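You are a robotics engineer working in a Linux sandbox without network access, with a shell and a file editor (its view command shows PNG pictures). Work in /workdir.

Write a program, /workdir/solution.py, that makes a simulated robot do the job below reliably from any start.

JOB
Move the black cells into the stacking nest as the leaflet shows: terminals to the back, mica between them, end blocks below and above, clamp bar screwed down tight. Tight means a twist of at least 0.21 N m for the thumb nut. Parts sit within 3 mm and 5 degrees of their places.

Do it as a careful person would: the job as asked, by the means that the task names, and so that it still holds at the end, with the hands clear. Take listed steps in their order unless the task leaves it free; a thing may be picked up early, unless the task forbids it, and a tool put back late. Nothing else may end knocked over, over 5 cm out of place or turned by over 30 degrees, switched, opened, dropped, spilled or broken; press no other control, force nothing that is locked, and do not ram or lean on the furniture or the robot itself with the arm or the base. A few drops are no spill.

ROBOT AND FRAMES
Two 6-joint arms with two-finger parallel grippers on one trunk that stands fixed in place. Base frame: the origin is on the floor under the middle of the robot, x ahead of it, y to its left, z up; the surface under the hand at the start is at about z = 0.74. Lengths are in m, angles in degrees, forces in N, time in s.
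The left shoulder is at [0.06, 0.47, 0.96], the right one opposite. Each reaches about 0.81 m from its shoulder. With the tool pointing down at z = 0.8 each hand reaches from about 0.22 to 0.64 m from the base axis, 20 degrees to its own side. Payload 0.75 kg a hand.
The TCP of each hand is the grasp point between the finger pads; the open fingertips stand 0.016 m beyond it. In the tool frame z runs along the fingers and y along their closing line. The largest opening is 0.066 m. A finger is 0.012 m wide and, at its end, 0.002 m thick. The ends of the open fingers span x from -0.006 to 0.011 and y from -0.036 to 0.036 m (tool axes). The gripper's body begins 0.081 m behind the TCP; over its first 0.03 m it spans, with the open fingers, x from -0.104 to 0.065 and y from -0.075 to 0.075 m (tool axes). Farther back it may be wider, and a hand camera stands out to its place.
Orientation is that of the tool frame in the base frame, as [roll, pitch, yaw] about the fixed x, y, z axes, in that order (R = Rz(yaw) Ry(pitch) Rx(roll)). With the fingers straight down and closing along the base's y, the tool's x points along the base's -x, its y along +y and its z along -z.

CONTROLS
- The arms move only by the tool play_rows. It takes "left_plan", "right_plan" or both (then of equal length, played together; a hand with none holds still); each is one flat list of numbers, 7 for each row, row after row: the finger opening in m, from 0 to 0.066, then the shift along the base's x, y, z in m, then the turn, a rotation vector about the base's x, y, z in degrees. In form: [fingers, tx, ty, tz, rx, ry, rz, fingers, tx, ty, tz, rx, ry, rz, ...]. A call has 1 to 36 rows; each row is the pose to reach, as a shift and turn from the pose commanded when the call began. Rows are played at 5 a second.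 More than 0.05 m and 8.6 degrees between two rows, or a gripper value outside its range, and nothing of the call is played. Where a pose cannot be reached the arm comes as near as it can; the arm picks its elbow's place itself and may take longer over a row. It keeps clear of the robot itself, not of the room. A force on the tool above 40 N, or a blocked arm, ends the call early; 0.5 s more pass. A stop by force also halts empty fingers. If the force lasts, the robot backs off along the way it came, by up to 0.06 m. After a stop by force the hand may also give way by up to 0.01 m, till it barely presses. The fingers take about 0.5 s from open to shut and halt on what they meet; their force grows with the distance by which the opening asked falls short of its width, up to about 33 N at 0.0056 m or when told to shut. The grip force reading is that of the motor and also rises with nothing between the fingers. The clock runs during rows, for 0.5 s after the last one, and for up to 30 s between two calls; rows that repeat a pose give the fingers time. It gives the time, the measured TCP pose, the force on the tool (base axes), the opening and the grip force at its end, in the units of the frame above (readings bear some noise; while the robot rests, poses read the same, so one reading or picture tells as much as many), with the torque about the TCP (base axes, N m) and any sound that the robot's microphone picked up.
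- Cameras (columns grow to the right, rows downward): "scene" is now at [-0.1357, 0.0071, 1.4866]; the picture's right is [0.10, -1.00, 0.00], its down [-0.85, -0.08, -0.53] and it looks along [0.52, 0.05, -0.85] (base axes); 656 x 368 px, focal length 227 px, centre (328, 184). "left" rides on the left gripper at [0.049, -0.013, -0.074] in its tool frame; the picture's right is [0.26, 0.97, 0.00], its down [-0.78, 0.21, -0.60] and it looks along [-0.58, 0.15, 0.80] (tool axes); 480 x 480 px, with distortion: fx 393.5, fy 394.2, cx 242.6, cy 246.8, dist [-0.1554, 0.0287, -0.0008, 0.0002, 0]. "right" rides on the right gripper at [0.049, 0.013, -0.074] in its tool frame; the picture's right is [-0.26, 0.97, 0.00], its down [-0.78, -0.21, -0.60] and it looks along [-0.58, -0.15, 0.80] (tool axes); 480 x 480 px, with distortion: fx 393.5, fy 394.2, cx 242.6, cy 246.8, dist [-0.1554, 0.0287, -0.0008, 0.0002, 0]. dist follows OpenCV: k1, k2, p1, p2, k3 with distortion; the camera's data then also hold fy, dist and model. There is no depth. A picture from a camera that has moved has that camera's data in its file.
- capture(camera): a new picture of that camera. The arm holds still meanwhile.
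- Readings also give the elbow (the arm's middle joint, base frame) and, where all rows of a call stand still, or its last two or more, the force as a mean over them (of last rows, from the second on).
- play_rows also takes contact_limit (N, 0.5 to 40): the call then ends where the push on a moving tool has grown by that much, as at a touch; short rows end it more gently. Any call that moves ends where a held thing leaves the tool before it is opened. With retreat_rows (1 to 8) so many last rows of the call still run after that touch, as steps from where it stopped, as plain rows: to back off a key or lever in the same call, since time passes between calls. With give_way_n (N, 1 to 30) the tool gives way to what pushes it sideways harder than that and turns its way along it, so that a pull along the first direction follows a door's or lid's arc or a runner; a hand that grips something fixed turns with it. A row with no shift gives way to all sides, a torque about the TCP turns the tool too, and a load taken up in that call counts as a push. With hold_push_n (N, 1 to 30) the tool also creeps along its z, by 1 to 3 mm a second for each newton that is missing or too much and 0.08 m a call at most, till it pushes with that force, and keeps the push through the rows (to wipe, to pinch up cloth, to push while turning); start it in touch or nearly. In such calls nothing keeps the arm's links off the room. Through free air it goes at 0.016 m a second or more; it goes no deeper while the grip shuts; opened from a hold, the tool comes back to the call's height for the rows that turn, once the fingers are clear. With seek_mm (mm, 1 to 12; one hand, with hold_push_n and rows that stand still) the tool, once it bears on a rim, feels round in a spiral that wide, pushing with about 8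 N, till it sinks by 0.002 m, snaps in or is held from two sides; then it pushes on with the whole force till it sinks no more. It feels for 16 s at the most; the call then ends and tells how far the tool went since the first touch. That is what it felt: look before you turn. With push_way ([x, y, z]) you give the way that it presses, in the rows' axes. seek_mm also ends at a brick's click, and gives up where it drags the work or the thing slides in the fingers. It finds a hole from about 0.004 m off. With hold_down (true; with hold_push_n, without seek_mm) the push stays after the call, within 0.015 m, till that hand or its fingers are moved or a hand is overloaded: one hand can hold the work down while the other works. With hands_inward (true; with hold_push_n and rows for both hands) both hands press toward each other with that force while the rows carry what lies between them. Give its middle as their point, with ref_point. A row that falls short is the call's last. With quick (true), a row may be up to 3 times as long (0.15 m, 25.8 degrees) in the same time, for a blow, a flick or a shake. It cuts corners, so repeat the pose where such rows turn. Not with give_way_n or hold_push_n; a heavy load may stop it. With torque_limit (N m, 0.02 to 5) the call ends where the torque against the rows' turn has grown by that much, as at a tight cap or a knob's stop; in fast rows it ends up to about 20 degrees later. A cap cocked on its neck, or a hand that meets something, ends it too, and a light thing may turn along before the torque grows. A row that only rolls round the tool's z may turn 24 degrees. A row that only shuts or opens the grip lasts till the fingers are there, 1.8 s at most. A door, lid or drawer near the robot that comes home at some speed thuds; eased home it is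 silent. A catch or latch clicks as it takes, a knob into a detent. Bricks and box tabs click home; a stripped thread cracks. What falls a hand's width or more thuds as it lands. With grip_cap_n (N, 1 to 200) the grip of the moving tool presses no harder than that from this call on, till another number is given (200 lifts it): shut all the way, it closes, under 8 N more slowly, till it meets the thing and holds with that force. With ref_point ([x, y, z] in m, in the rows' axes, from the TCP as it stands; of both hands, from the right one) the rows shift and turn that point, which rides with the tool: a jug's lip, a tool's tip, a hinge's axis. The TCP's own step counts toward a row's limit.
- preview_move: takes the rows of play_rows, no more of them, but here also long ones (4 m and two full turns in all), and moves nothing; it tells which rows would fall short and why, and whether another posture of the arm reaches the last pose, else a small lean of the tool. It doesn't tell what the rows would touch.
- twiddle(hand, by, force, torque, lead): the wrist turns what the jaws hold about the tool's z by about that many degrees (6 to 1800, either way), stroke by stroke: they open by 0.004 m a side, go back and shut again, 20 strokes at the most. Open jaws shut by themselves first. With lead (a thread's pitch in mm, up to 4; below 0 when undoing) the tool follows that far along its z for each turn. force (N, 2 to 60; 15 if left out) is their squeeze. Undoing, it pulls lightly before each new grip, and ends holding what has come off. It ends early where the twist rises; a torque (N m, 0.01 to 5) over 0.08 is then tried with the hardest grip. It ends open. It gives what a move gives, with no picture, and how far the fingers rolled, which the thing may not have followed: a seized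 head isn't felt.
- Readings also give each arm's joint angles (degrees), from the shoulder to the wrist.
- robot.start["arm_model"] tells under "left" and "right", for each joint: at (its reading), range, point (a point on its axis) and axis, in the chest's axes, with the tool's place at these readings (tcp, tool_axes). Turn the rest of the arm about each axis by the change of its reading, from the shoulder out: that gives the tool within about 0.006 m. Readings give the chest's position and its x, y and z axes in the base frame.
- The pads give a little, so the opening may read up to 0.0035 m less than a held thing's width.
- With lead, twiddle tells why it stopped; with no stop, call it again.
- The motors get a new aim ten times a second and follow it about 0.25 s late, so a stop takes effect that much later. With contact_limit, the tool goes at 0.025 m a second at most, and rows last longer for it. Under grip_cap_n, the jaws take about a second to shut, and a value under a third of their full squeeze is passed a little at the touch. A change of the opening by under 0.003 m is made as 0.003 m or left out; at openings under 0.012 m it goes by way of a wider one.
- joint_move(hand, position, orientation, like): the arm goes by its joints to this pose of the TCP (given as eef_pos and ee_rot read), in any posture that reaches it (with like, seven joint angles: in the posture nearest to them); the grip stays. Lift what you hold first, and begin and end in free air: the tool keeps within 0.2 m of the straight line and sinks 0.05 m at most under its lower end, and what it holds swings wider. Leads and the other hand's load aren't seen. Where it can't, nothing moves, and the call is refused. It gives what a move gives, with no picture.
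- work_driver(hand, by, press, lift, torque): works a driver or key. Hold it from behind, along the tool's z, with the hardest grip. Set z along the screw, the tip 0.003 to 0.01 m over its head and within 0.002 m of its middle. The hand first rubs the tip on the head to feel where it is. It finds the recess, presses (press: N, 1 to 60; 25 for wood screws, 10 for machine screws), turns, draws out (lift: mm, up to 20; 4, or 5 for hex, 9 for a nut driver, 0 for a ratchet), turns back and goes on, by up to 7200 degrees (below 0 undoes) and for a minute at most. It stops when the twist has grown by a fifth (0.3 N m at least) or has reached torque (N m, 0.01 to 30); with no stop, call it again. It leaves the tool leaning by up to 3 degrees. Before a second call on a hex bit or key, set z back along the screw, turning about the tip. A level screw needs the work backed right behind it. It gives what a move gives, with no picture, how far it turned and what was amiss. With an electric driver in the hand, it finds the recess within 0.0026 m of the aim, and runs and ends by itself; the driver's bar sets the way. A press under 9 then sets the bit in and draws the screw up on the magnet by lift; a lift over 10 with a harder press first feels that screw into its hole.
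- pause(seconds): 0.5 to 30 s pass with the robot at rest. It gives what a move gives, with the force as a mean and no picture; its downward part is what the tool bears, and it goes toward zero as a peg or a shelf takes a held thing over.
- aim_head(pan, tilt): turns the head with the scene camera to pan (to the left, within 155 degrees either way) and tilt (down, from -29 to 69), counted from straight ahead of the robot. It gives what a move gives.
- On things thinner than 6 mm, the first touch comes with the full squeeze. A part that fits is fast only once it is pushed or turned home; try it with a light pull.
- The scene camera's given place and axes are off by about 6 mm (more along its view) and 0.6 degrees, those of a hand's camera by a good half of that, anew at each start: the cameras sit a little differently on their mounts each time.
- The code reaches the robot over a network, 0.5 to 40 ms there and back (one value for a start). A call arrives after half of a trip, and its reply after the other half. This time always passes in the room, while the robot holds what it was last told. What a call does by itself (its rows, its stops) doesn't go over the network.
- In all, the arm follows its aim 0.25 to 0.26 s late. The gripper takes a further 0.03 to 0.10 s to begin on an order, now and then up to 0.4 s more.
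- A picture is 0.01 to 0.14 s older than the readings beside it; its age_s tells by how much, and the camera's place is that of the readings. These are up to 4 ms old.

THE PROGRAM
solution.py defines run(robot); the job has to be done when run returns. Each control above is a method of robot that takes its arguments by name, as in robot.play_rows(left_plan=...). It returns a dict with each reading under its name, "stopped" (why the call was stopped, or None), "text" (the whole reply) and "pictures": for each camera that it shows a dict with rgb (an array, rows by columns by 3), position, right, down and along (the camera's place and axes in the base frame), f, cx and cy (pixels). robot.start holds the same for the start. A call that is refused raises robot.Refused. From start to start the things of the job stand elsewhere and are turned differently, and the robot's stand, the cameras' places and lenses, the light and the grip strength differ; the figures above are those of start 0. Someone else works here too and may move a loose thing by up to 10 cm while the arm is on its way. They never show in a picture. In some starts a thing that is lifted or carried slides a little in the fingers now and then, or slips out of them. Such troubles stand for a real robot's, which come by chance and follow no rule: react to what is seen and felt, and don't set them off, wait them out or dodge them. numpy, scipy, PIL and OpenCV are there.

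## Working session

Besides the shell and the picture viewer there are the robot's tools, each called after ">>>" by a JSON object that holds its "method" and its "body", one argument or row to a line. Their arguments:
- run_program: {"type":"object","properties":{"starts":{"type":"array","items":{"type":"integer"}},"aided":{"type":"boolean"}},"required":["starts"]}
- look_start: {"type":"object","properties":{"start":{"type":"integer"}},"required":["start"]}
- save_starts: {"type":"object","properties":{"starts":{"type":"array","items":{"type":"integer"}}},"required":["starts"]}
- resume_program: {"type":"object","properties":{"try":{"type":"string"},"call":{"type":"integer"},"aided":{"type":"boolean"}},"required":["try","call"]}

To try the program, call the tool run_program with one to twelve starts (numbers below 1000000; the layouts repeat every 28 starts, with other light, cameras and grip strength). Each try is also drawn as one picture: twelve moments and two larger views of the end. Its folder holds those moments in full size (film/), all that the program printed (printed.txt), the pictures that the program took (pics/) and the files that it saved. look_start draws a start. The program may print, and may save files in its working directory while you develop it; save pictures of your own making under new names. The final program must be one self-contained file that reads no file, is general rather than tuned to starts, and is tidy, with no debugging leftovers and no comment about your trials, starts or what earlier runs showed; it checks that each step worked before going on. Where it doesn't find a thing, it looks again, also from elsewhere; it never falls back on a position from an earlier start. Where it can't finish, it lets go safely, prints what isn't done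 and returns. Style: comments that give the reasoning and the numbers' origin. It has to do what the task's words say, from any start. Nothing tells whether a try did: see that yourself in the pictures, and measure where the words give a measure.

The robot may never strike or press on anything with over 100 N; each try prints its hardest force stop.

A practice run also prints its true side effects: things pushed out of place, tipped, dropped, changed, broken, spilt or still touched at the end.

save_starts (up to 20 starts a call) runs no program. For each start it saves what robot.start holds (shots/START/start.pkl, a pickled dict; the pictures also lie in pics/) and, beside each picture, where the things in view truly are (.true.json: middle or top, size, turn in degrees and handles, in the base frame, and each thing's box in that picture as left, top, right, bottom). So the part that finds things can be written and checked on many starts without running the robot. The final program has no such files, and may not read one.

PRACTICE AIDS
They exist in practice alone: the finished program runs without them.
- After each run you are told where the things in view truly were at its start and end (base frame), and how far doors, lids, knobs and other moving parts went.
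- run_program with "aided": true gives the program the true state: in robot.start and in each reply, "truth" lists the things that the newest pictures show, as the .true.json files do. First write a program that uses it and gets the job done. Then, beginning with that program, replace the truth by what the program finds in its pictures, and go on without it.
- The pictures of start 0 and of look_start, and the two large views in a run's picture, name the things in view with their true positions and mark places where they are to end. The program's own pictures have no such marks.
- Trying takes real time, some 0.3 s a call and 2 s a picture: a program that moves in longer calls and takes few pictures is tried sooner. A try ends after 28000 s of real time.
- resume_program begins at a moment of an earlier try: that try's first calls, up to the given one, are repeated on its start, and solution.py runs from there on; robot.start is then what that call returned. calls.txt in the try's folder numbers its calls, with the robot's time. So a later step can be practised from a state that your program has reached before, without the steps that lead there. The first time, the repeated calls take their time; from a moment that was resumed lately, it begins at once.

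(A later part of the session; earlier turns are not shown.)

```bash
cd /workdir && cat src/a_head.py src/d_reach.py src/e_arm.py
```

```text
"""Stack six cells with mica and end blocks in the stacking nest and clamp them."""
import itertools

import cv2
import numpy as np
from scipy.linalg import block_diag
from scipy.ndimage import maximum_filter
from scipy.optimize import linprog
from scipy.spatial import ConvexHull
from scipy.spatial.transform import Rotation

# ---------------------------------------------------------------------------
# Poses are 4 x 4 matrices. Lengths are in m, angles in degrees.
# ---------------------------------------------------------------------------
MM = 0.001


def pose(p=(0, 0, 0), R=None):
    T = np.eye(4)
    T[:3, 3] = p
    if R is not None:
        T[:3, :3] = R
    return T


def shift(x=0.0, y=0.0, z=0.0):
    return pose((x, y, z))


def turn(axis, degrees):
    c, s = np.cos(np.radians(degrees)), np.sin(np.radians(degrees))
    i, j = {"x": (1, 2), "y": (2, 0), "z": (0, 1)}[axis]
    T = np.eye(4)
    T[i, i], T[i, j], T[j, i], T[j, j] = c, -s, s, c
    return T


def inv(T):
    return pose(-T[:3, :3].T @ T[:3, 3], T[:3, :3].T)


def apply(T, points):
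    return np.asarray(points, float) @ T[:3, :3].T + T[:3, 3]


def nudged(T, step):
    """T shifted by step[:3] and turned about its own origin by step[3:] (rad, outer axes)."""
    return pose(T[:3, 3] + step[:3], cv2.Rodrigues(np.array(step[3:], float))[0] @ T[:3, :3])


def between(A, B):
    """The step for which nudged(A, step) is B."""
    return np.r_[B[:3, 3] - A[:3, 3], Rotation.from_matrix(B[:3, :3] @ A[:3, :3].T).as_rotvec()]


def about(point, T):
    """The motion T, made about a point in place of the origin."""
    return pose(point) @ T @ pose(-np.asarray(point))


def heading(T):
    return np.degrees(np.arctan2(T[1, 0], T[0, 0]))


def upright(T):
    return pose(T[:3, 3]) @ turn("z", heading(T))


def wrap(degrees, period=360.0):
    return (degrees + period / 2) % period - period / 2


def spread(mm, degrees):
    """Standard deviations of a pose, as a step."""
    return np.r_[np.broadcast_to(mm, 3) * MM, np.radians(np.broadcast_to(degrees, 3))]


def raised(T, height):
    return shift(z=height) @ T


# ---------------------------------------------------------------------------
# Reach and room. An arm's six angles are: swing of the shoulder, slope of the
# upper arm from the vertical, bend of the elbow, and the wrist's roll, pitch and
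# roll. Lengths and ranges are those of robot.start["arm_model"].
# ---------------------------------------------------------------------------
UPPER_ARM, FOREARM, HAND = 0.3059, 0.3, 0.1997
LOWEST = np.array([-150, -60, 11, -172, 15, -172])      # the controller straightens the elbow to 10 degrees only
HIGHEST = np.array([150, 81.2, 150, 172, 123, 172])
SPARE = np.array([5, 1, 4, 5, 5, 5])                    # what a plan leaves of each range for corrections


def turns(axis, degrees):
    """Rotation matrices about one axis for an array of angles."""
    c, s = np.cos(np.radians(np.ravel(degrees))), np.sin(np.radians(np.ravel(degrees)))
    i, j = {"x": (1, 2), "y": (2, 0), "z": (0, 1)}[axis]
    R = np.tile(np.eye(3), (len(c), 1, 1))
    R[:, i, i], R[:, i, j], R[:, j, i], R[:, j, j] = c, -s, s, c
    return R


def poses(p, R):
    T = np.tile(np.eye(4), (len(R), 1, 1))
    T[:, :3, :3], T[:, :3, 3] = R, p
    return T


def forward(shoulder, q):
    """For rows of angles: poses of the tool, of the link before its roll, and of the forearm at the wrist."""
    q = np.atleast_2d(q)
    swing = turns("z", q[:, 0])
    fore = swing @ turns("y", q[:, 1] + q[:, 2])
    wrist = shoulder + UPPER_ARM * (swing @ turns("y", q[:, 1]))[:, :, 2] + FOREARM * fore[:, :, 2]
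    fore = fore @ turns("z", q[:, 3])
    link = fore @ turns("y", q[:, 4])
    tcp = wrist + HAND * link[:, :, 2]
    return poses(tcp, link @ turns("z", q[:, 5])), poses(tcp, link), poses(wrist, fore)


def backward(shoulder, T, straightest=0.0):
    """Rows of angles for tool poses, elbow up. Where the elbow would be straighter than asked, the tool falls short."""
    T = np.reshape(T, (-1, 4, 4))
    w = T[:, :3, 3] - HAND * T[:, :3, 2] - shoulder
    bend = np.arccos(np.clip(((w ** 2).sum(1) - UPPER_ARM ** 2 - FOREARM ** 2) / (2 * UPPER_ARM * FOREARM), -1, 1))
    bend = np.maximum(bend, np.radians(straightest))
    slope = (np.arctan2(np.hypot(w[:, 0], w[:, 1]), w[:, 2])
             - np.arctan2(FOREARM * np.sin(bend), UPPER_ARM + FOREARM * np.cos(bend)))
    q = np.degrees([np.arctan2(w[:, 1], w[:, 0]), slope, bend])
    M = (turns("z", q[0]) @ turns("y", q[1] + q[2])).transpose(0, 2, 1) @ T[:, :3, :3]
    wrist = [np.arctan2(M[:, 1, 2], M[:, 0, 2]), np.arccos(np.clip(M[:, 2, 2], -1, 1)), np.arctan2(M[:, 2, 1], -M[:, 2, 0])]
    return np.vstack([q, np.degrees(wrist)]).T


class Boxes:
    """Boxes for the check of room: their poses and half sizes."""

    def __init__(self, T=(), half=()):
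        self.T, self.half = np.reshape(T, (-1, 4, 4)), np.reshape(half, (-1, 3))

    @classmethod
    def of(cls, *ranges):
        """From ranges of x, y and z in mm."""
        ranges = np.array(ranges, float) * MM
        return cls([pose(r.mean(1)) for r in ranges], abs(ranges[:, :, 1] - ranges[:, :, 0]) / 2)

    def at(self, T):
        return Boxes(T @ self.T, self.half)

    def __add__(self, other):
        return Boxes(np.concatenate([self.T, other.T]), np.concatenate([self.half, other.half]))

    def widened(self, margin):
        return Boxes(self.T, self.half + (margin, margin, 0))

    def top(self, points):
        """The height of the highest box over or under each point."""
        top = np.full(points.shape[:-1], -1.0)
        for T, half in zip(self.T, self.half):
            local, up = (points - T[:3, 3]) @ T[:3, :3], T[2, :3] + 1e-9
            ends = (np.sign(up) * half - local) / up, (-np.sign(up) * half - local) / up
            leave, enter = ends[0].min(-1), ends[1].max(-1)
            top = np.where(enter < leave, np.maximum(top, points[..., 2] + leave), top)
        return top


def gaps(T, moving, fixed, far=0.03):
    """The least distance, up to far, between boxes carried to each pose T and fixed ones; below 0 they overlap."""
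    A = (np.reshape(T, (-1, 1, 4, 4)) @ moving.T)
    least = np.full(len(A), far)
    if not len(fixed.T):
        return least
    span_a = (abs(A[..., :3, :3]) @ moving.half[:, :, None])[..., 0]
    span_b = (abs(fixed.T[:, :3, :3]) @ fixed.half[:, :, None])[..., 0]
    near = np.ones(A.shape[:2] + (len(fixed.T),), bool)
    for k in range(3):
        near &= abs(A[:, :, None, k, 3] - fixed.T[:, k, 3]) < span_a[:, :, None, k] + span_b[:, k] + far
    n, i, j = np.nonzero(near)
    # Two boxes are apart along one of 15 axes: their own, and those across an edge of each.
    back = A[n, i, :3, :3].transpose(0, 2, 1)
    R, t = back @ fixed.T[j, :3, :3], back @ (fixed.T[j, :3, 3:] - A[n, i, :3, 3:])
    theirs = R.transpose(0, 2, 1)
    across = np.cross(np.eye(3)[:, None], theirs[:, None]).reshape(-1, 9, 3)
    axes = np.concatenate([np.broadcast_to(np.eye(3), R.shape), theirs, across], 1)
    apart = (abs(axes @ t) - abs(axes) @ moving.half[i, :, None] - abs(axes @ R) @ fixed.half[j, :, None])[..., 0]
    length = np.linalg.norm(axes, axis=2)
    np.minimum.at(least, n, np.where(length > 1e-3, apart / (length + 1e-9), -1).max(1, initial=-1))
    return least


def finger_boxes(opening):
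    """The fingers in the tool's frame, without their last 6 mm: those are meant to come close to things."""
    half = opening / 2 / MM
    steps = (((-4, 11), (1, 6), (0, 10)), ((-9, 14), (2, 12), (-12, 0)), ((-16, 18), (3, 20), (-27, -12)),
             ((-25, 25), (5, 26), (-50, -27)), ((-19, 19), (5, 26), (-72, -50)))
    return Boxes.of(*((x, (s * (half + y[0]), s * (half + y[1])), z) for x, y, z in steps for s in (-1, 1)))


def body_boxes(side):
    """The rest of the hand in its tool frame, as the other hand's camera measured it."""
    body = Boxes.of(((-19, 19), (-75, 75), (-97, -72)), ((-37, 14), (-15, 15), (-135, -72)),
                    ((19, 50), (-side * 20, -side * 6), (-90, -78)))
    housing = Boxes.of(((-24, 45), (-23, 23), (-13, 13))).at(shift(-85 * MM, 0, -113 * MM) @ turn("y", 25))
    camera = Boxes.of(((-8, 8), (-side * 26, -side * 3), (-8, 8))).at(shift(54 * MM, 0, -80 * MM) @ turn("y", -36))
    return body + housing + camera


def fixture_boxes():
    """The bench and what stands fixed on it."""
    ranges = [((-600, 600), (-900, 900), (-50, 0)), ((-69, 69), (-121, 123), (0, 9)),
              ((-152, 129), (123, 462), (0, 9)), ((-55, 55), (-117, 117), (0, 22))]
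    for sx, sy in itertools.product((-1, 1), repeat=2):
        ranges += [((sx * 27, sx * 38.5), (sy * 63.4, sy * 80), (22, 151)), ((sx * 16.4, sx * 27), (sy * 74.7, sy * 80), (22, 151)),
                   ((sx * 38, sx * 52), (sy * 69, sy * 74), (22, 70))]
    for y in (-97, 97):
        ranges += [((-8, 8), (y - 8.5, y + 8.5), (22, 145)), ((-4, 4), (y - 4, y + 4), (145, 171))]
    ranges += [((-119, 105), (y + s * inner, y + s * 80), (0, top))
               for y in (207, 380) for s in (-1, 1) for inner, top in ((53, 16), (76, 20))]
    ranges += [((-170, 145), (y - 4.5, y + 4.5), (0, 10)) for y in RAILS]
    return Boxes.of(*ranges)


FIXTURE_BOXES = fixture_boxes()
DECK = Boxes.of(((-300, 178), (-600, 600), (0, 838)))   # the robot's own body, as far as preview_move keeps the hands off it
LINK_BOXES = Boxes.of(((-34, 13), (-15, 15), (-168, -132)), ((-34, 2), (-25, 25), (-168, -132)),
                      ((-20, 13), (-25, 25), (-215, -168)))
FOREARM_BOXES = Boxes.of(((-19, 19), (-24, 24), (-300, 15)))
TIP = np.array([4, 0, 15.7]) * MM       # between the fingers' ends, in the tool's frame


# ---------------------------------------------------------------------------
# An arm: where it truly is, and how to bring it somewhere in spite of friction.
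# ---------------------------------------------------------------------------
class Trouble(Exception):
    """A step didn't work out."""


class Arm:
    # The true angles (degrees) and the shoulder's place (m) differ from the readings by a part
    # that lasts through a start and one that changes with posture and load: their spreads.
    LASTING = np.r_[1.0, 1.5, 2.0, 3.0, 3.0, 4.0, 12 * MM, 12 * MM, 8 * MM]
    CHANGING = np.r_[0.15, 0.3, 0.4, 0.7, 0.7, 0.7, np.full(3, 1 * MM)]
    STILL = np.array([0.04, 0.12, 0.2, 0.15, 0.2, 0.15])    # a joint this near to its goal is left alone

    def __init__(self, robot, name):
        self.robot, self.name = robot, name
        self.side = 1 if name == "left" else -1
        self.shoulder = np.array([0.06, 0.47 * self.side, 0.96])
        self.error = np.zeros(18)
        self.doubt = np.diag(np.r_[self.LASTING, self.CHANGING] ** 2)
        # Friction and weight keep each joint off its aim: in row 0 when it has turned backward,
        # in row 1 when forward. These are learnt: slowly for all postures, quickly for the present one.
        self.usual_lag = np.array([[0.15, 0.45, 0.75, 0.15, 0.15, 0.2], [-0.15, 0.1, 0.0, -0.2, -0.2, -0.1]])
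        self.local_lag = np.zeros((2, 6))
        self.note(robot.start)
        self.anchor(np.full(6, -1))
        self.q_looked = self.q
        self.asked = self.opening
        self.told_mount = inv(self.read) @ Picture(robot.start["pictures"][name]).T
        self.mount = self.told_mount
        self.held, self.parked = None, False

    def note(self, reply):
        self.reply = reply
        self.read = pose(reply[self.name + "_eef_pos"],
                         Rotation.from_euler("xyz", reply[self.name + "_ee_rot"], degrees=True).as_matrix())
        self.q = backward(self.shoulder, self.read)[0]
        self.opening = reply[self.name + "_opening"]
        self.borne = reply[self.name + "_contact_force"][2]     # how hard something holds the tool up

    def links(self, q, error=None):
        error = self.error[:9] + self.error[9:] if error is None else error
        return forward(self.shoulder + error[6:], q + error[:6])

    @property
    def tool(self):
        """The tool's true pose, as well as it is known."""
        return self.links(self.q)[0][0]

    def angles(self, T, straightest=0.0):
        """The readings at which the tool truly is at these poses."""
        error = self.error[:9] + self.error[9:]
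        return backward(self.shoulder + error[6:], T, straightest) - error[:6]

    def expect(self):
        """The covariance of the tool's true pose before a new picture, and its slopes by the errors."""
        kept = 0.985 * np.exp(-np.linalg.norm(self.q - self.q_looked) / 100)
        keep = np.r_[np.ones(9), np.full(9, kept)]
        self.error, self.q_looked = self.error * keep, self.q
        self.doubt = self.doubt * np.outer(keep, keep) + np.diag(np.r_[np.zeros(9), (1 - kept ** 2) * self.CHANGING ** 2])
        error, here = self.error[:9] + self.error[9:], self.tool
        slopes = np.array([between(here, self.links(self.q, error + 1e-3 * d)[0][0]) / 1e-3 for d in np.eye(9)]).T
        slopes = np.c_[slopes, slopes]
        return slopes @ self.doubt @ slopes.T, slopes

    def learn(self, view, slopes):
        """Correct the errors by the tool's pose as a picture gave it (a Kalman step)."""
        gain = self.doubt @ slopes.T @ np.linalg.inv(view.doubt)
        for _ in range(2):
            self.error = self.error + gain @ between(self.tool, view.tool)
        self.doubt = self.doubt - gain @ (view.doubt - view.doubt_left) @ gain.T

    def lengths(self, path, mm, degrees):
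        """How many rows of that length the steps between rows of angles take."""
        tools = forward(self.shoulder, path)[0]
        steps = np.array([between(a, b) for a, b in zip(tools, tools[1:])]) / spread(mm, degrees)
        return np.maximum(np.linalg.norm(steps.reshape(-1, 2, 3), axis=2).max(1), abs(np.diff(path, axis=0)).max(1) / degrees)

    def play(self, aims, opening, **options):
        """Play rows of aimed angles, split where they are near the robot's limits. Returns why it stopped, or None."""
        path = np.vstack([self.aim, aims])
        lengths = self.lengths(path, 45, 8) / (3 if options.get("quick") else 1)
        aims = np.vstack([np.linspace(a, b, int(length) + 2)[1:] for a, b, length in zip(path, aims, lengths)])
        for some in np.array_split(aims, (len(aims) - 1) // 36 + 1):
            start = forward(self.shoulder, self.aim)[0][0]
            rows = [np.r_[np.clip(opening, 0, 0.066), between(start, T) / spread(1000, 1)] for T in forward(self.shoulder, some)[0]]
            self.note(self.robot.play_rows(**{self.name + "_plan": np.ravel(rows).tolist()}, **options))
            self.aim, self.asked, self.parked = some[-1], opening, False
            if self.reply["stopped"]:
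                return self.reply["stopped"]
        return None

    def lag(self, q, way):
        """Each joint's lag at these angles, after turning backward (0), forward (1) or in an unknown way (-1)."""
        tool = forward(self.shoulder, q * (0, 1, 1, 1, 1, 1))[0][0]
        load = np.sin(np.radians(q[1])) + 0.62 * np.sin(np.radians(q[1] + q[2])) + 0.2 * tool[0, 2]
        lags = self.usual_lag + self.local_lag
        lags[:, 1] += np.array([1.25, 0.3]) * load      # the shoulder's friction grows with the arm's leverage
        return np.where(way < 0, lags.mean(0), lags[way, np.arange(6)])

    def follow(self, path, opening=None, pace=1.0, free=True, **options):
        """Go through these rows of angles, easing in and out. free: nothing is expected to hold the tool back."""
        path = np.vstack([self.q, np.clip(path, LOWEST, HIGHEST)])
        done = np.r_[0, np.cumsum(self.lengths(path, 25 * pace, 7 * pace) + 1e-6)]
        count = int(np.ceil(done[-1] + min(2, done[-1])))
        speed = np.minimum(np.minimum(np.arange(count) + 1, count - np.arange(count)), 3)
        goals = np.array([np.interp(np.cumsum(speed) / speed.sum() * done[-1], done, joint) for joint in path.T]).T
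        self.local_lag *= np.exp(-(abs(np.diff(path, axis=0)).sum(0) / 5) ** 2)
        aims, aim, at, way = [], self.aim, self.q, np.full(6, -1)
        for goal in goals:
            moves = (abs(goal - at) > self.STILL) | ((way >= 0) & ((goal > at) == way))
            way = np.where(moves, goal > at, way)
            aim, at = np.where(moves, goal - self.lag(goal, way), aim), np.where(moves, goal, at)
            aims.append(aim)
        aims = np.maximum(aims + aims[-1:], LOWEST - 1)
        stopped = self.play(aims, self.asked if opening is None else opening, **options)
        if not stopped and abs(self.q - goals[-1]).max() > 12:
            stopped = "it fell short"
        LOG.append(dict(arm=self.name, goal=goals[-1], aim=self.aim, q=self.q, way=way, start=path[0], free=free, stopped=stopped, t=self.reply['t'], held=self.held and self.held.kind, force=self.reply[self.name+'_contact_force']))  # DEV
        if stopped:
            say('STOP', force(self))  # DEV
            self.anchor(way)
        elif free or self.borne < 6:
            moved = np.flatnonzero(way >= 0)
            surprise = np.clip(self.q - self.aim - self.lag(self.q, way), -1, 1)[moved]
            self.usual_lag[way[moved], moved] += 0.2 * surprise * free
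            self.local_lag[way[moved], moved] += 0.5 * surprise
        return stopped

    def anchor(self, way):
        """At the start and after a stop the robot's aim isn't known; a move by joints to the very spot sets it.

        High over the bench that move also turns the wrist back, should the robot have flipped it."""
        self.aim = np.clip(self.q - self.lag(self.q, way), LOWEST, HIGHEST)
        T = forward(self.shoulder, self.aim)[0][0]
        like = list(self.reply[self.name + "_joint angles"])
        if T[2, 3] > BENCH_Z + 0.22:
            like = like[:4] + self.aim[3:].tolist()
        try:
            self.note(self.robot.joint_move(hand=self.name, position=T[:3, 3].tolist(), like=like,
                                            orientation=Rotation.from_matrix(T[:3, :3]).as_euler("xyz", degrees=True).tolist()))
        except self.robot.Refused:      # then the aim is about where the arm stopped
            self.aim = self.q

    def line(self, goal, start=None, straightest=0.0):
        """Rows of angles along the straight way to a true pose."""
        start = self.tool if start is None else start
        step = between(start, goal)
        count = int(np.abs(step / spread(8, 3)).max()) + 1
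        return self.angles([nudged(start, step * (i + 1) / count) for i in range(count)], straightest)

    def move(self, goal, **options):
        return self.follow(self.line(goal), **options)

    def settle(self, goal, within, **options):
        """Move, up to three times, until the tool is within these bounds of a true pose. Returns why it stopped, or None."""
        for _ in range(3):
            stopped = (abs(between(self.tool, goal)) > within).any() and self.move(goal, **options)
            if stopped:
                return stopped
        return None

    def fingers(self, opening, rows=2):
        if self.play(np.array([self.aim] * rows), opening):
            self.anchor(np.full(6, -1))
```

```bash
cd /workdir && cat src/g_plan.py src/j_job.py
```

```text
# ---------------------------------------------------------------------------
# Planning: which arm takes which part how, and whether it has to lay it down on
# the way, for the other arm or for a better grip. Each choice has a cost; one
# more lift costs LIFT, and what can't be done costs infinitely much.
# ---------------------------------------------------------------------------
LIFT = 1.2
HOVER = 30 * MM                         # the hand comes straight down from this far above
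TURNS = {"cell": [0], "mica": [0, 180], "block": [0, 180], "bar": [0, 180], "nut": range(0, 360, 15)}
LEANS = range(-57, 58, 3)
FALL = 56 * MM                          # the most that a slab is left to slide down between the guides
# A slab's greatest tilt about its long axis, at the guides' rim and low down. A thick slab gets
# wider as it tilts: a block then catches on the rim, and a cell wedges from 9 degrees on.
MOST_TILT = {"cell": (4, 6), "block": (4, 10), "mica": (14, 14)}
DEPTH = {"cell": -4 * MM, "block": -4 * MM, "mica": -4 * MM, "bar": -2 * MM, "nut": 0.0}   # of the finger ends


def jaws_for(kind):
    """The opening that passes a part's sides; a cell's terminals stand out by 4 mm."""
    return min(0.066, SIZE[kind][0] + 16 * MM)


def make_grips(kind, yaws, leans, alongs, tilts=(0,), skews=(0,), rises=(0,)):
    """Poses of the tool in a part's frame, and their costs.

    A lean about the closing line keeps the pads flat on the part's sides; tilt and skew don't."""
    yaw, lean, along, tilt, skew, rise = np.array(list(itertools.product(yaws, leans, alongs, tilts, skews, rises)), float).T
    down = np.array([[0, 1, 0], [1, 0, 0], [0, 0, -1.0]])
    R = turns("z", skew) @ turns("y", tilt) @ turns("z", yaw) @ turns("x", -lean) @ down
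    depth = DEPTH[kind] + rise * MM - SIZE[kind][0] / 2 * np.tan(np.radians(abs(tilt)))
    weight = 0.1 if kind == "mica" else 0.6             # a heavy part held off its middle may swing down
    cost = weight * (along / 50) ** 2 + 0.3 * (lean / 45) ** 2 + 0.3 * abs(tilt) + 0.15 * abs(skew) * (kind != "nut")
    across = 2 * MM * (abs(along) > 15) * (kind == "cell")     # over a terminal a cell's middle is that much farther back
    return poses(np.c_[across, along * MM, depth] - R @ TIP, R), cost


def squared(grips):
    """The grips that come out of these when the pads have turned the part square to them."""
    R = grips[:, :3, :3]
    axis = np.cross(R[:, :, 1], np.c_[np.sign(R[:, 0, 1]), np.zeros((len(R), 2))])
    R = Rotation.from_rotvec(axis / np.sinc(np.arcsin(np.linalg.norm(axis, axis=1)) / np.pi)[:, None]).as_matrix() @ R
    return poses(grips[:, :3, 3] + (grips[:, :3, :3] - R) @ TIP, R)


def grips_for(kind, awkward=False):
    if kind == "nut":
        if awkward:
            return make_grips(kind, (0, 180), LEANS, [0], (-8, -4, 0, 4, 8), range(0, 180, 4), (0, 3.5))
        return make_grips(kind, (0, 180), LEANS, [0], [0], range(0, 180, 6))
    if awkward:
        return make_grips(kind, (0, 180), range(-60, 61, 5), range(-60, 61, 15), range(-20, 21, 5), np.linspace(-27, 27, 9))
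    return make_grips(kind, (0, 180), LEANS, range(-60, 61, 6))


def tip_corners(opening):
    return np.array([(x * MM, s * opening / 2, TIP[2], 1) for s in (-1, 1) for x in (-1, 4, 9)]).T


def strain(bench, arm, T, obstacles, opening):
    """The cost of tool poses: it rises as the elbow gets straight or the room gets tight."""
    q = arm.angles(T)
    cost = np.full(len(q), np.inf)
    some = np.flatnonzero(((q > LOWEST + SPARE) & (q < HIGHEST - SPARE)).all(1))
    for chunk in np.array_split(some, len(some) // 1000 + 1):
        if len(chunk):
            room = bench.room(arm, q[chunk], obstacles, opening, far=10 * MM)
            short = np.maximum([(10 * MM - room) / (7 * MM), (32 - q[chunk, 2]) / 15, (q[chunk, 1] - 73) / 8], 0)
            cost[chunk] = np.where(room > 2.5 * MM, (short ** 2).sum(0), np.inf)
    return cost


def reach_for(bench, arm, part, T, grips):
    """The costs of holding a part that lies at T by these grips, and the tool's poses.

    Where the finger ends would meet what is under them, the tool stays that much higher."""
    tools, cost = T @ grips, np.full(len(grips), np.inf)
    some = np.flatnonzero(arm.angles(tools)[:, 2] > LOWEST[2])
    if not len(some):
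        return cost, tools
    obstacles, opening = bench.obstacles(part), jaws_for(part.kind)
    ends = (tools[some] @ np.c_[tip_corners(opening + 3 * MM), tip_corners(part.size[0])])[:, :3].transpose(0, 2, 1)
    lift = np.maximum((obstacles.widened(3 * MM).top(ends) - ends[..., 2]).max(1), 0)
    tools[some, 2, 3] += lift
    # How far the higher finger reaches down the part's side.
    heights = (inv(T) @ tools[some] @ tip_corners(part.size[0]))[:, 2].reshape(-1, 2, 3)
    bite = part.size[2] / 2 - (0.75 * heights.min(2) + 0.25 * heights.max(2)).max(1)
    some, bite = some[bite > 1.5 * MM], bite[bite > 1.5 * MM]
    enough = min(8 * MM, part.size[2] + 2 * MM)
    cost[some] = 3 * np.maximum(1 - bite / enough, 0) ** 2 + np.maximum(
        *(strain(bench, arm, raised(tools[some], h), obstacles, opening) for h in (0, HOVER)))
    return cost, tools


class Plan:
    """The ways by which a part gets to its seat, the pose in which it is to end."""

    def __init__(self, bench, kind, seat):
        self.bench, self.kind, self.seat = bench, kind, seat
        self.grips, self.effort = grips_for(kind)
        self.direct, self.spot_costs = {}, {}
        for arm in bench.arms:
            # A grip comes out some millimetres and degrees off, so its neighbours' costs count too.
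            cost = self.to_seat(arm, self.grips)[0]
            worst = maximum_filter(cost.reshape(2, len(LEANS), -1), (1, 3, 3)).ravel()
            self.direct[arm] = 0.5 * cost + 0.5 * np.minimum(worst, cost + 2 * LIFT)

    def to_seat(self, arm, grips):
        """For each grip: the cost of lowering the part to its seat, its angles on the way, and the height where it is let go.

        Where the arm doesn't reach all the way down, a slab goes between the guides at a slant, which leans the hand
        toward its shoulder: tilted, or sloping along its length. It slides down the last bit."""
        best, angles, falls = np.full(len(grips), np.inf), np.zeros((len(grips), 5)), np.zeros(len(grips))
        slopes, shares = ((0, 8, 16), (0, 0.5, 1)) if len(grips) > 1 else (range(-8, 17, 4), (0, 0.25, 0.5, 0.75, 1))
        slants = [(-share * MOST_TILT[self.kind][0], -arm.side * high, -share * MOST_TILT[self.kind][1], -arm.side * low)
                  for share in shares for low, high in itertools.combinations_with_replacement(slopes, 2) if self.kind in STACK]
        for group in ([(0, 0, 0, 0)], slants):
            ways = np.array([(*slant, yaw) for slant in group for yaw in TURNS[self.kind]], float).reshape(-1, 5)
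            n, way = np.divmod(np.arange(len(grips) * len(ways)), max(len(ways), 1))
            cost, fall = self.lowering(arm, grips[n], ways[way], best[n])
            for k in np.argsort(cost)[:np.isfinite(cost).sum()][::-1]:
                best[n[k]], angles[n[k]], falls[n[k]] = cost[k], ways[way[k]], fall[k]
        return best, angles, falls

    def over_seat(self, angles, height):
        """The part's poses at a height over its seat, for rows of tilt and slope at the rim, the same low down, and yaw."""
        angles = np.atleast_2d(angles)
        share = np.clip(1 + (self.seat[2, 3] + height - BENCH_Z - GUIDE_TOP) / (55 * MM), 0, 1)
        tilt, slope = (share * angles[:, :2] + (1 - share) * angles[:, 2:4]).T
        # The lower end of a sloping slab comes in first; it keeps farther from its guides, as it is out of the camera's sight.
        return self.seat @ poses(np.outer(share * slope, (0, 0.15 * MM, 0)) + (0, 0, height),
                                 turns("x", slope) @ turns("y", tilt) @ turns("z", angles[:, 4]))

    def lowering(self, arm, grips, angles, bound):
        """The cost, where it is under the bound, and the part's last height, for rows of a grip and the part's angles."""
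        size, slab = SIZE[self.kind], self.kind in STACK
        obstacles, opening = self.bench.obstacles(*self.bench.loose()), size[0] + 10 * MM
        # Where the camera looks flatter than 30 degrees, the part hides the nest from it.
        sight = (self.over_seat(angles, 1.0) @ grips @ arm.mount)[:, 2, 2]
        awkward = (np.clip((np.degrees(np.arccos(-sight)) - 60) / 14, 0, 1.4) ** 2
                   + abs(angles[:, :4]) @ (0.03, 0.02, 0.03 + 8 * size[2], 0.04) + 0.3 * angles[:, :4].any(1))
        best, worst, falls = np.full(len(grips), np.inf), np.zeros(len(grips)), np.zeros(len(grips))
        some, most = np.flatnonzero(awkward < bound), FALL * slab
        entry = self.bench.T[2, 3] + (GUIDE_TOP if slab else STUD_TOP) + size[2] / 2 + 10 * MM - self.seat[2, 3]
        for height in np.r_[np.arange(entry, most + 5 * MM, -12 * MM), np.arange(most, -MM, -4 * MM)] + MM:
            if not len(some):
                break
            T = self.over_seat(angles[some], height)
            ends = inv(self.seat) @ T @ grips[some] @ tip_corners(size[0])
            lift, squeeze = np.zeros((2, len(some)))
            if slab:                    # corners and finger ends stay above the layer beneath, the fingers between the guides
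                lowest = np.minimum(height - abs(T[:, 2, :3]) @ size / 2, ends[:, 2].min(1))
                lift, room = np.maximum(MM - size[2] / 2 - lowest, 0), GUIDE_Y - abs(ends[:, 1]).max(1)
                squeeze = np.where(room > 4 * MM, np.maximum((12 * MM - room) / (6 * MM), 0) ** 2, np.inf)
            T[:, 2, 3] += lift
            # A hand that rubs on a guide is worse than some more millimetres of sliding.
            worst[some] = np.maximum(worst[some], 2.5 * strain(self.bench, arm, T @ grips[some], obstacles, opening) + squeeze)
            fall = (height + lift - MM) / (25 * MM)
            cost = worst[some] + awkward[some] + fall + fall ** 2
            better = (cost < np.minimum(best, bound)[some]) & (height < most + 2 * MM)
            best[some[better]], falls[some[better]] = cost[better], (height + lift)[better]
            some = some[(worst[some] + awkward[some] < np.minimum(best, bound)[some]) & (lift < MM / 10)]
        return best, falls

    def spots(self, part):
        """Free places to lay the part down, and the costs from there on."""
        if part not in self.spot_costs:
            places = [(-110, y, 0) for y in (-50, 0, 40)] + [(-185, y, 0) for y in range(-120, 301, 30)]
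            if self.kind != "nut":
                places += [(x, y, 16) for x, y in POCKETS] + [(x, y, 10) for x in range(-140, 61, 40) for y in (-195, -210, -385)]
            places = [(self.bench.T @ shift(*np.array(place) * MM), None) for place in places]
            if self.kind in STACK:      # the clamp bar lies where both hands reach; it makes a stand, though a narrow one
                places += [(upright(bar.T) @ shift(0, y * MM, bar.size[2] / 2), bar) for y in (-80, -40, 0, 36)
                           for bar in self.bench.loose("bar") if bar.T[2, 2] > 0.999 and bar.T[2, 3] < BENCH_Z + 10 * MM]
            self.spot_costs[part] = []
            for T, stand in places:
                T = raised(T, part.size[2] / 2)
                if gaps(T, part.boxes, self.bench.obstacles(part, stand, fixed=False))[0] < (22 if self.kind == "nut" else 7) * MM:
                    continue
                for yaw in (0, 180) if self.kind == "cell" else (0,):
                    costs = [np.inf]
                    for arm, direct in self.direct.items():
                        some = np.flatnonzero(np.isfinite(direct))
                        some = some[np.argsort(direct[some] + self.effort[some])[:300]]
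                        if len(some):
                            there = reach_for(self.bench, arm, part, T @ turn("z", yaw), self.grips[some])[0]
                            costs.append((there + direct[some] + self.effort[some]).min())
                    if np.isfinite(min(costs)):
                        cost = LIFT + min(costs) + (stand is not None)
                        self.spot_costs[part] += [(cost, T @ turn("z", yaw + t)) for t in TURNS[self.kind]]
            self.spot_costs[part].sort(key=lambda spot: spot[0])
        return self.spot_costs[part]

    def to_spot(self, arm, part, grips):
        """For each grip: the cost of the way through the best place to lay the part down, and the tool's pose there."""
        best, tools = np.full(len(grips), np.inf), np.tile(np.eye(4), (len(grips), 1, 1))
        for onward, T in self.spots(part):
            some = np.flatnonzero(best > onward + 0.3)
            if len(some):
                cost, there = reach_for(self.bench, arm, part, T, grips[some])
                better = cost + onward < best[some]
                best[some[better]], tools[some[better]] = cost[better] + onward, there[better]
        return best, tools

    def choose(self, parts, arms, near=None):
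        """The cheapest way to begin: (cost, part, arm, grip).

        Detours and awkward grips are only looked at where nothing cheaper is left. near: the tool's pose, if it is there already."""
        best = (np.inf, None, None, None)
        for least, awkward, detour in ((0, False, False), (LIFT + 0.3, False, True), (LIFT + 1.5, True, True)):
            for part, arm in itertools.product(parts, arms):
                if best[0] < least:
                    return best
                grips, effort = grips_for(self.kind, True) if awkward else (self.grips, self.effort)
                cost, tools = reach_for(self.bench, arm, part, part.T, grips)
                cost += effort
                if near is not None:
                    cost += 2 * np.linalg.norm(tools[:, :3, :3] - near[:3, :3], axis=(1, 2))
                if detour:
                    cost[np.argsort(cost)[200:]] = np.inf
                    some = np.flatnonzero(np.isfinite(cost))
                    if len(some):
                        held = grips[some] if self.kind == "nut" else squared(grips[some])
                        cost[some] += np.minimum(self.to_spot(arm, part, held)[0], self.to_seat(arm, held)[0])
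                else:
                    cost += self.direct[arm]
                if cost.min() < best[0]:
                    best = (cost.min(), part, arm, grips[cost.argmin()])
        return best


# ---------------------------------------------------------------------------
# The job, in the leaflet's order.
# ---------------------------------------------------------------------------
def seats(bench):
    """Each part's kind and the pose in which it is let go."""
    kinds = STACK + ["bar"]
    tops = NEST_FLOOR + np.cumsum([SIZE[kind][2] for kind in kinds])
    return ([(kind, bench.T @ shift(z=top - SIZE[kind][2] / 2)) for kind, top in zip(kinds, tops)]
            + [("nut", bench.T @ shift(0, y, NUT_SET)) for y in (STUD_Y, -STUD_Y)])


def next_seat(bench, kind):
    return [seat for other, seat in seats(bench) if other == kind][sum(p.placed and p.kind == kind for p in bench.parts)]


def sits(part, kind, seat):
    """Whether the part is in this seat. Guides and studs hold it much closer than a picture tells."""
    if kind == "nut":                   # it may be anywhere on the thread
        seat = raised(seat, np.clip(part.T[2, 3] - seat[2, 3], NUT_HOME - NUT_SET, 0))
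    steps = [between(seat @ turn("z", yaw), part.T) / spread([4, 4, 4.5], [6, 6, 10]) for yaw in TURNS[kind]]
    return part.kind == kind and abs(np.array(steps)).max(1).min() < 1


def bring(bench, parts, to_seat=True):
    """Bring one of these like parts to its seat, laying it down on the way where that is needed; or only lay it down."""
    kind = parts[0].kind
    seat = next_seat(bench, kind)
    for tries in range(4):
        plan = Plan(bench, kind, seat)
        arm = take(bench, plan, parts)
        part = arm.held
        if to_seat:
            set_in(bench, plan, arm, tries)
        if not arm.held:
            if (part.share < 0.45 or not sits(part, kind, seat)) and not look_closely(bench, part):
                raise Trouble(f"the {kind} doesn't show in its seat")
            part.placed = sits(part, kind, seat)
        else:
            lay_down(bench, plan, arm)
        if part.placed or not to_seat:
            return
        parts = [part]
    raise Trouble(f"the {kind} didn't get to its seat")


def next_step(bench):
    """Do what comes next, by what is known of the bench. Returns False when nothing is left to do."""
    places = seats(bench)
    placed = [part for part in bench.parts if part.placed]
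    slack = [part for part in placed if part.kind == "nut" and not part.tight]
    if slack:
        screw_down(bench, slack[0])
        return True
    if len(placed) == len(places):
        return False
    kind, seat = places[len(placed)]
    for part in bench.loose():
        if bench.in_the_nest(part):     # it has slipped, or was let go and hangs
            part.placed = look_closely(bench, part) and sits(part, kind, seat)
            if not part.placed:
                bring(bench, [part], part.kind == kind)
            return True
    # A nut behind the nest is only within reach over the empty nest, so it is brought to the front first.
    behind = [nut for nut in bench.loose("nut") if apply(inv(bench.T), nut.T[:3, 3])[0] > 0]
    if behind and not placed:
        bring(bench, behind, to_seat=False)
    elif bench.loose(kind):
        bring(bench, bench.loose(kind))
    else:
        raise Trouble(f"no {kind} is to be found")
    return True


def get_clear(bench):
    """After a trouble: rise, and lay down what is still held."""
    for arm in bench.arms:
        if arm.parked:
            continue
        part = arm.held
        if not holds(arm):
            if part:
                arm.held, part.T = None, bench.resting(part, part.taken_at @ part.T)
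            arm.fingers(max(arm.opening + 10 * MM, 40 * MM), 3)
        if bench.rise(arm, 40 * MM):    # the shoulder alone lifts the hand off whatever it rests on
            arm.follow([arm.q - (0, 3, 0, 0, 0, 0)], pace=0.5, free=False)
        if arm.held:
            look_at_held(bench, arm, unsure=True)
            lay_down(bench, Plan(bench, part.kind, next_seat(bench, part.kind)), arm)


def run(robot):
    robot = Counting(robot)  # DEV
    bench, troubles, shaken = Bench(robot), 0, False
    if RESUME: bench = restore(robot, RESUME)  # DEV
    while troubles < 25:
        try:
            if bench.T is None:
                find_bench(bench)
                find_parts(bench, anew=False)
            elif shaken:
                get_clear(bench)
                find_parts(bench, anew=True)
            shaken = False
            checkpoint(bench, str(sum(part.placed for part in bench.parts)))  # DEV
            if STOP(bench): break  # DEV
            if not next_step(bench):
                break
        except (Trouble, robot.Refused) as trouble:
            print("Trouble:", trouble)
            troubles, shaken = troubles + 1, True
    dump()  # DEV
    try:
        if shaken and bench.T is not None:
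            get_clear(bench)
        for arm in bench.arms:
            bench.park(arm)
    except (Trouble, robot.Refused) as trouble:
        print("Trouble:", trouble)
    left = [kind for kind, count in WANTED.items() if sum(part.kind == kind and part.placed for part in bench.parts) < count]
    if left or sum(part.tight for part in bench.parts) < 2:
        print("Not done: the nuts aren't both tight." + "".join(f" A {kind} isn't in place." for kind in left))
    else:
        print("Done: the stack is built and clamped.")
```

```bash
cd /workdir && cat src/h_handle.py src/c_shapes.py
```

```text
# ---------------------------------------------------------------------------
# Handling: taking a part, setting it into its seat, laying it down.
# ---------------------------------------------------------------------------
def off(arm, goal):
    """How far the tool is from a pose, in mm and degrees."""
    return abs(between(arm.tool, goal) / spread(1, 1))


def check(stopped, doing):
    if stopped:
        raise Trouble(f"stopped while {doing}: {stopped}")


def come_over(bench, arm, goal, opening=None):
    """Bring the tool to a pose in free air, to about a millimetre sideways."""
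    if (off(arm, goal) > (15, 15, 25, 10, 10, 10)).any():
        bench.travel(arm, goal, opening)
    else:
        check(arm.settle(goal, spread([0.7, 0.7, 3.5], [0.8, 0.8, 0.5]), opening=opening), "taking aim")


def take(bench, plan, parts):
    """Take the handiest of these parts and lift it. Returns the arm."""
    _, part, arm, grip = plan.choose(parts, bench.arms)
    if part is None:
        raise Trouble(f"no {plan.kind} is within reach")
    bench.use(arm)
    opening, height = jaws_for(part.kind), HOVER
    tool = reach_for(bench, arm, part, part.T, grip[None])[1][0]
    for n in range(7):
        come_over(bench, arm, raised(tool, height), opening)
        bench.look(arm, part, unsure=n == 0)
        moved = [other for other in bench.loose() if other is part and part.share < 0.45 or other.seen > 60 and other.share < 0.15]
        if moved:
            raise Trouble(f"a {moved[0].kind} isn't where it was")
        cost, (tool,) = reach_for(bench, arm, part, part.T, grip[None])
        if n == 0 or not np.isfinite(cost[0]):
            _, _, _, grip = plan.choose([part], [arm], near=arm.tool)
            if grip is None:
                raise Trouble(f"the {part.kind} can't be taken as it lies")
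            tool = reach_for(bench, arm, part, part.T, grip[None])[1][0]
        say('take', part.kind, arm.name, describe(part.T, tool), 'off', off(arm, tool))  # DEV
        if n and (off(arm, tool) < (1.2 + 0.2 * n, 2.5, 40, 2, 2, 2)).all():
            break
        height = 20 * MM
    # Where the finger ends have to go down to what the part lies on, they are to touch it.
    touch = tool[2, 3] - (part.T @ grip)[2, 3] > 0.5 * MM
    goal = raised(tool, -1.5 * MM * touch)
    for n in range(7):                  # each move ends a little differently, the more so the farther the arm is stretched
        check(arm.move(goal, pace=0.5, free=not touch), f"reaching for the {part.kind}")
        if (off(arm, tool) < np.multiply((2.5, 2.5, 1.2 if touch else 2.0, 2, 2, 2), max(1, n / 2))).all():
            break
    say('at grip', u(between(tool, arm.tool)), 'touch', touch, force(arm))  # DEV
    if off(arm, tool)[2] > 5:
        raise Trouble(f"the fingers didn't get down beside the {part.kind}")
    arm.fingers(0.0, 4)
    say('opening', arm.opening, arm.reply[arm.name + '_grip_force'])  # DEV
    if not -4 * MM < arm.opening - part.size[0] < 13 * MM:
        raise Trouble(f"the fingers didn't get the {part.kind}")
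    if part.kind == "nut":              # it is round: its x is taken to run along the closing line
        part.T = part.T @ turn("z", heading(arm.tool @ turn("z", 90)) - heading(part.T))
    arm.held, part.taken_at = part, arm.tool
    part.T = inv(arm.tool) @ part.T
    check(bench.rise(arm, 35 * MM), f"lifting the {part.kind}")
    look_at_held(bench, arm, unsure=True)
    return arm


def holds(arm):
    return arm.held is not None and arm.opening > arm.held.size[0] - 5 * MM


def look_at_held(bench, arm, unsure=False):
    """Measure the part in the hand: it may have slid."""
    part = arm.held
    bench.look(arm, part, unsure)
    say('held', describe(np.eye(4), inv(part.T)), 'at', rel(bench, arm.tool @ part.T), arm.opening)  # DEV
    if not holds(arm):
        raise Trouble(f"the {part.kind} has slipped out")


def let_go(bench, arm, T, sd, clear):
    """Open the fingers, see that the part lies about at T, and rise to the height clear."""
    part = arm.held
    arm.fingers(min(0.066, arm.opening + 10 * MM), 3)
    arm.held, part.T, part.sd = None, T, sd
    check(bench.rise(arm, 12 * MM), "leaving a part")
    bench.look(arm, part)
    say('rests', rel(bench, part.T), round(part.share, 2))  # DEV
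    check(bench.rise(arm, max(clear - arm.tool[2, 3], 15 * MM)), "leaving a part")


def lower(arm, way, led=False):
    """Lower the tool slowly along a row of poses, or till something bears it. After nine of them the way is corrected.

    led: guides or studs hold the part, so the tool stays where they have put it sideways."""
    for _ in range(len(way) // 9 + 3):
        above = arm.tool[2, 3] - way[:, 2, 3]
        ahead = shift(*(arm.tool - way[abs(above).argmin()])[:2, 3] * led) @ way[above > 2.5 * MM][:9]
        # The joints' friction reads up to 5 N here, rubbing on the guides as much again.
        if not len(ahead) or arm.follow(arm.angles(ahead), pace=0.4, free=False) or arm.borne > 13:
            break
        say('  lower', u(between(ahead[-1], arm.tool)), force(arm))  # DEV


def lay_down(bench, plan, arm):
    """Lay the held part where it is best taken anew, else where it came from."""
    part = arm.held
    cost, (tool,) = plan.to_spot(arm, part, inv(part.T)[None])
    T = (tool if np.isfinite(cost[0]) else part.taken_at) @ part.T
    say('lay', part.kind, rel(bench, T), cost)  # DEV
    for n in range(4):
        come_over(bench, arm, raised(T @ inv(part.T), 12 * MM if n else HOVER))
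        look_at_held(bench, arm)
        if (off(arm, T @ inv(part.T)) < (2, 2, 40, 2, 2, 1.5)).all():
            break
    lower(arm, T[None] @ inv(part.T))
    say('laid', rel(bench, arm.tool @ part.T), force(arm))  # DEV
    let_go(bench, arm, bench.resting(part, arm.tool @ part.T), ROUGHLY, 0)


def set_in(bench, plan, arm, tries):
    """Lower the held part to its seat and let go. Where the grip won't do for that, the part stays in the hand.

    The more tries there have been, the more readily a poor grip is put up with."""
    part, slab = arm.held, plan.kind in STACK
    rim = bench.T[2, 3] + (GUIDE_TOP if slab else STUD_TOP)
    corners = np.array(list(itertools.product((-0.5, 0.5), (-0.5, 0.5), (-0.5,)))) * part.size
    # The guides' flare takes up 3 mm; the holes of bar and nuts have less than 1 mm to spare.
    within = (1.2, 1.2, 0.7) if slab else (0.6, 0.6, 0.35 if plan.kind == "bar" else 180)
    planned, catches = None, 0
    for n in range(12):
        if planned is None or (abs(between(planned, inv(part.T)) / spread(2.5, 2)) > 1).any():
            planned = inv(part.T)
            (cost,), (angles,), (fall,) = plan.to_seat(arm, planned[None])
            # Jaws that stay wider than the part (a cell's terminals aside) hold it by its corners, askew.
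            cost += 4 * (part.kind != "cell" and arm.opening > part.size[0] + 0.6 * MM)
            say('to seat', round(cost, 1), angles, 'fall', round(fall * 1000))  # DEV
            if cost == np.inf or cost > LIFT + 1 and cost > plan.to_spot(arm, part, planned[None])[0][0] + 1 + tries:
                return
            entry = plan.over_seat(angles, 1.0)[0]
            entry = raised(entry, rim - apply(entry, corners)[:, 2].min())
        come_over(bench, arm, raised(entry, (6 if n else 14) * MM) @ inv(part.T))
        look_at_held(bench, arm)
        error = abs(between(arm.tool @ part.T, entry) / spread(1, 1))
        if n == 0 or (error[[0, 1, 5]] > np.multiply(within, 1 + 0.15 * n)).any() or error[3:5].max() > 2:
            continue
        # First just past the rim: a part that catches there only turns in the fingers, and a corner stays up.
        grip, top = inv(part.T), entry[2, 3] - plan.seat[2, 3]
        way = np.concatenate([plan.over_seat(angles, h) for h in np.linspace(top, fall, int((top - fall) / (5 * MM)) + 2)])
        depths = rim - (way[:, 2, :3] @ corners.T).max(1) - way[:, 2, 3]
        inside = min(np.searchsorted(depths, (12 if slab else 5) * MM), len(way) - 1)
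        lower(arm, way[:inside + 1] @ grip)
        look_at_held(bench, arm)
        T = arm.tool @ part.T
        say('entered', round(1000 * (rim - apply(T, corners)[:, 2].max())), round(1000 * depths[inside]), u(between(way[inside], T)))  # DEV
        if rim - apply(T, corners)[:, 2].max() > 0.35 * depths[inside] and abs(T - way[inside])[:2, 3].max() < 5 * MM:
            lower(arm, way[inside:] @ grip, led=True)
            if arm.tool[2, 3] < (way[-1] @ grip)[2, 3] + (15 if slab else 8) * MM:
                break
        say('caught')  # DEV
        check(arm.move(raised(arm.tool, rim + 8 * MM - apply(arm.tool @ part.T, corners)[:, 2].min()), pace=0.5, free=False),
              "backing out")
        catches += 1
        if catches == 4:                # a new grip is likelier to help than a fifth try
            return
    else:
        return
    say('release', rel(bench, arm.tool @ part.T), force(arm), 'room', bench.room(arm, arm.q, bench.obstacles(), arm.opening) * 1000, arm.q)  # DEV
    let_go(bench, arm, plan.seat @ turn("z", angles[4]), spread([1, 1, 3], [2, 2, 1]), bench.T[2, 3] + 0.2)


# ---------------------------------------------------------------------------
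# Shapes, in mm, as measured in close pictures. The bench frame has its origin
# on the bench under the nest's middle, x to the back and y to the left. A part
# has its origin in its middle, x across it (a cell's terminals at +x), y along.
# ---------------------------------------------------------------------------
BENCH_Z = 0.74
NEST_FLOOR = 22 * MM
GUIDE_Y, GUIDE_TOP = 63.4 * MM, 151 * MM    # where the corner guides begin, and their height
STUD_Y, STUD_TOP = 97 * MM, 171 * MM
RAILS = (-160, -260, -335, -435)
POCKETS = [(x, y) for y in (207, 380) for x in (-97, -7, 83)]
SIZE = {kind: np.array(size) * MM for kind, size in {
    "block": (52, 148, 12), "cell": (52, 148, 14), "mica": (52, 148, 3), "bar": (24, 220, 12),
    "nut": (30, 30, 18)}.items()}
STACK = ["block"] + ["cell", "mica"] * 5 + ["cell", "block"]


def fixture_solids():
    """Nest, feed plate with its pockets, and rails."""
    solids = [box((-69, 69), (-121, 123), (0, 8.6), "grey"), box((-152, 129), (123, 462), (0, 8.6), "grey"),
              box((-55, 55), (-117, 117), (8.6, 22.2), "metal")]
    for sx, sy in itertools.product((-1, 1), repeat=2):
        # A corner guide: two liners that leave 54 x 150 mm and flare at the top, a post and its gusset.
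        side = [(x, y, z) for y in (63.4, 79.5) for x, z in ((27, 22), (32.2, 22), (32.2, 150.7), (30, 150.7), (27, 144))]
        end = [(x, y, z) for x in (16.4, 26.5) for y, z in ((74.7, 22), (79.8, 22), (79.8, 150.7), (77.6, 150.7), (74.7, 144))]
        post = list(itertools.product((32.2, 38.3), (63.5, 79.2), (22, 147.2)))
        gusset = [(x, y, z) for y in (69, 74) for x, z in ((38.3, 22), (53.8, 22), (38.3, 85))]
        solids += [Solid(np.array(points) * (sx, sy, 1) * MM, stuff)
                   for points, stuff in ((side, "black"), (end, "black"), (post, "orange"), (gusset, "orange"))]
    for y in (-96.9, 96.9):
        solids += [cylinder(0, y, 8.5, (22, 144.3), "metal"), cylinder(0, y, 3.7, (144.3, 171), "metal")]
    for (x, y), s in itertools.product(POCKETS, (-1, 1)):
        solids += [box((x - 21.8, x + 21.2), (y + s * 52.8, y + s * 79.5), (8.6, 16), "orange"),
                   box((x - 21.8, x + 21.2), (y + s * 75.9, y + s * 79.5), (16, 20), "orange")]
    return solids + [box((-169.5, 144.5), (y - 4.5, y + 4.5), (0, 10), "metal") for y in RAILS]


FIXTURE = fixture_solids()
BENCH = [box((-220, 280), (-520, 520), (-30, -4), "green", False)]     # drawn low, so as not to hide a part fitted too low
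SOLIDS = {
    "cell": [box((-26, 26), (-74, 74), (-7, 7), "black"), box((-18.4, 8.3), (-35.3, 35.3), (6, 7.1), "white"),
             box((17, 27), (30, 54), (-7, 7.1), "red"), box((17, 27), (-54, -30), (-7, 7.1), "white"),
             box((-26.2, -25), (-72, 72), (-5.5, 5.5), "grey")],
    "mica": [box((-26, 26), (-74, 74), (-1.5, 1.5), "tan")],
    "block": [box((-26, 26), (-74, 74), (-6, 6), "metal")],
    "bar": [box((-12, 12), (-110, 110), (-6, 6), "orange")]
           + [cylinder(0, y, 4.6, (5, 6.05), "bore", sides=12) for y in (-96.9, 96.9)],
    "nut": [cylinder(0, 0, 15, (-4.5, 9), "black"), cylinder(0, 0, 8.5, (-9, -4.5), "black")],
}


def finger_solids(opening):
    """The fingers in the tool's frame. They taper to their ends; farther up they only hide the view."""
    end = [(x, y, 15.7) for x in (-1, 9) for y in (0, 1.5)]
    middle = [(-14.9, 3.6, -25), (-14.9, 19, -25), (17, 5, -25), (17, 19.6, -25)]
    root = [(x, y, -42) for x in (-21.5, 21.5) for y in (5, 26)] + [(x, y, -72) for x in (-19, 19) for y in (7, 26)]
    return [Solid((np.array(points) * MM + (0, opening / 2, 0)) * (1, s, 1), "finger", outline)
            for s in (-1, 1) for points, outline in ((end + middle, True), (middle + root, False))]
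```

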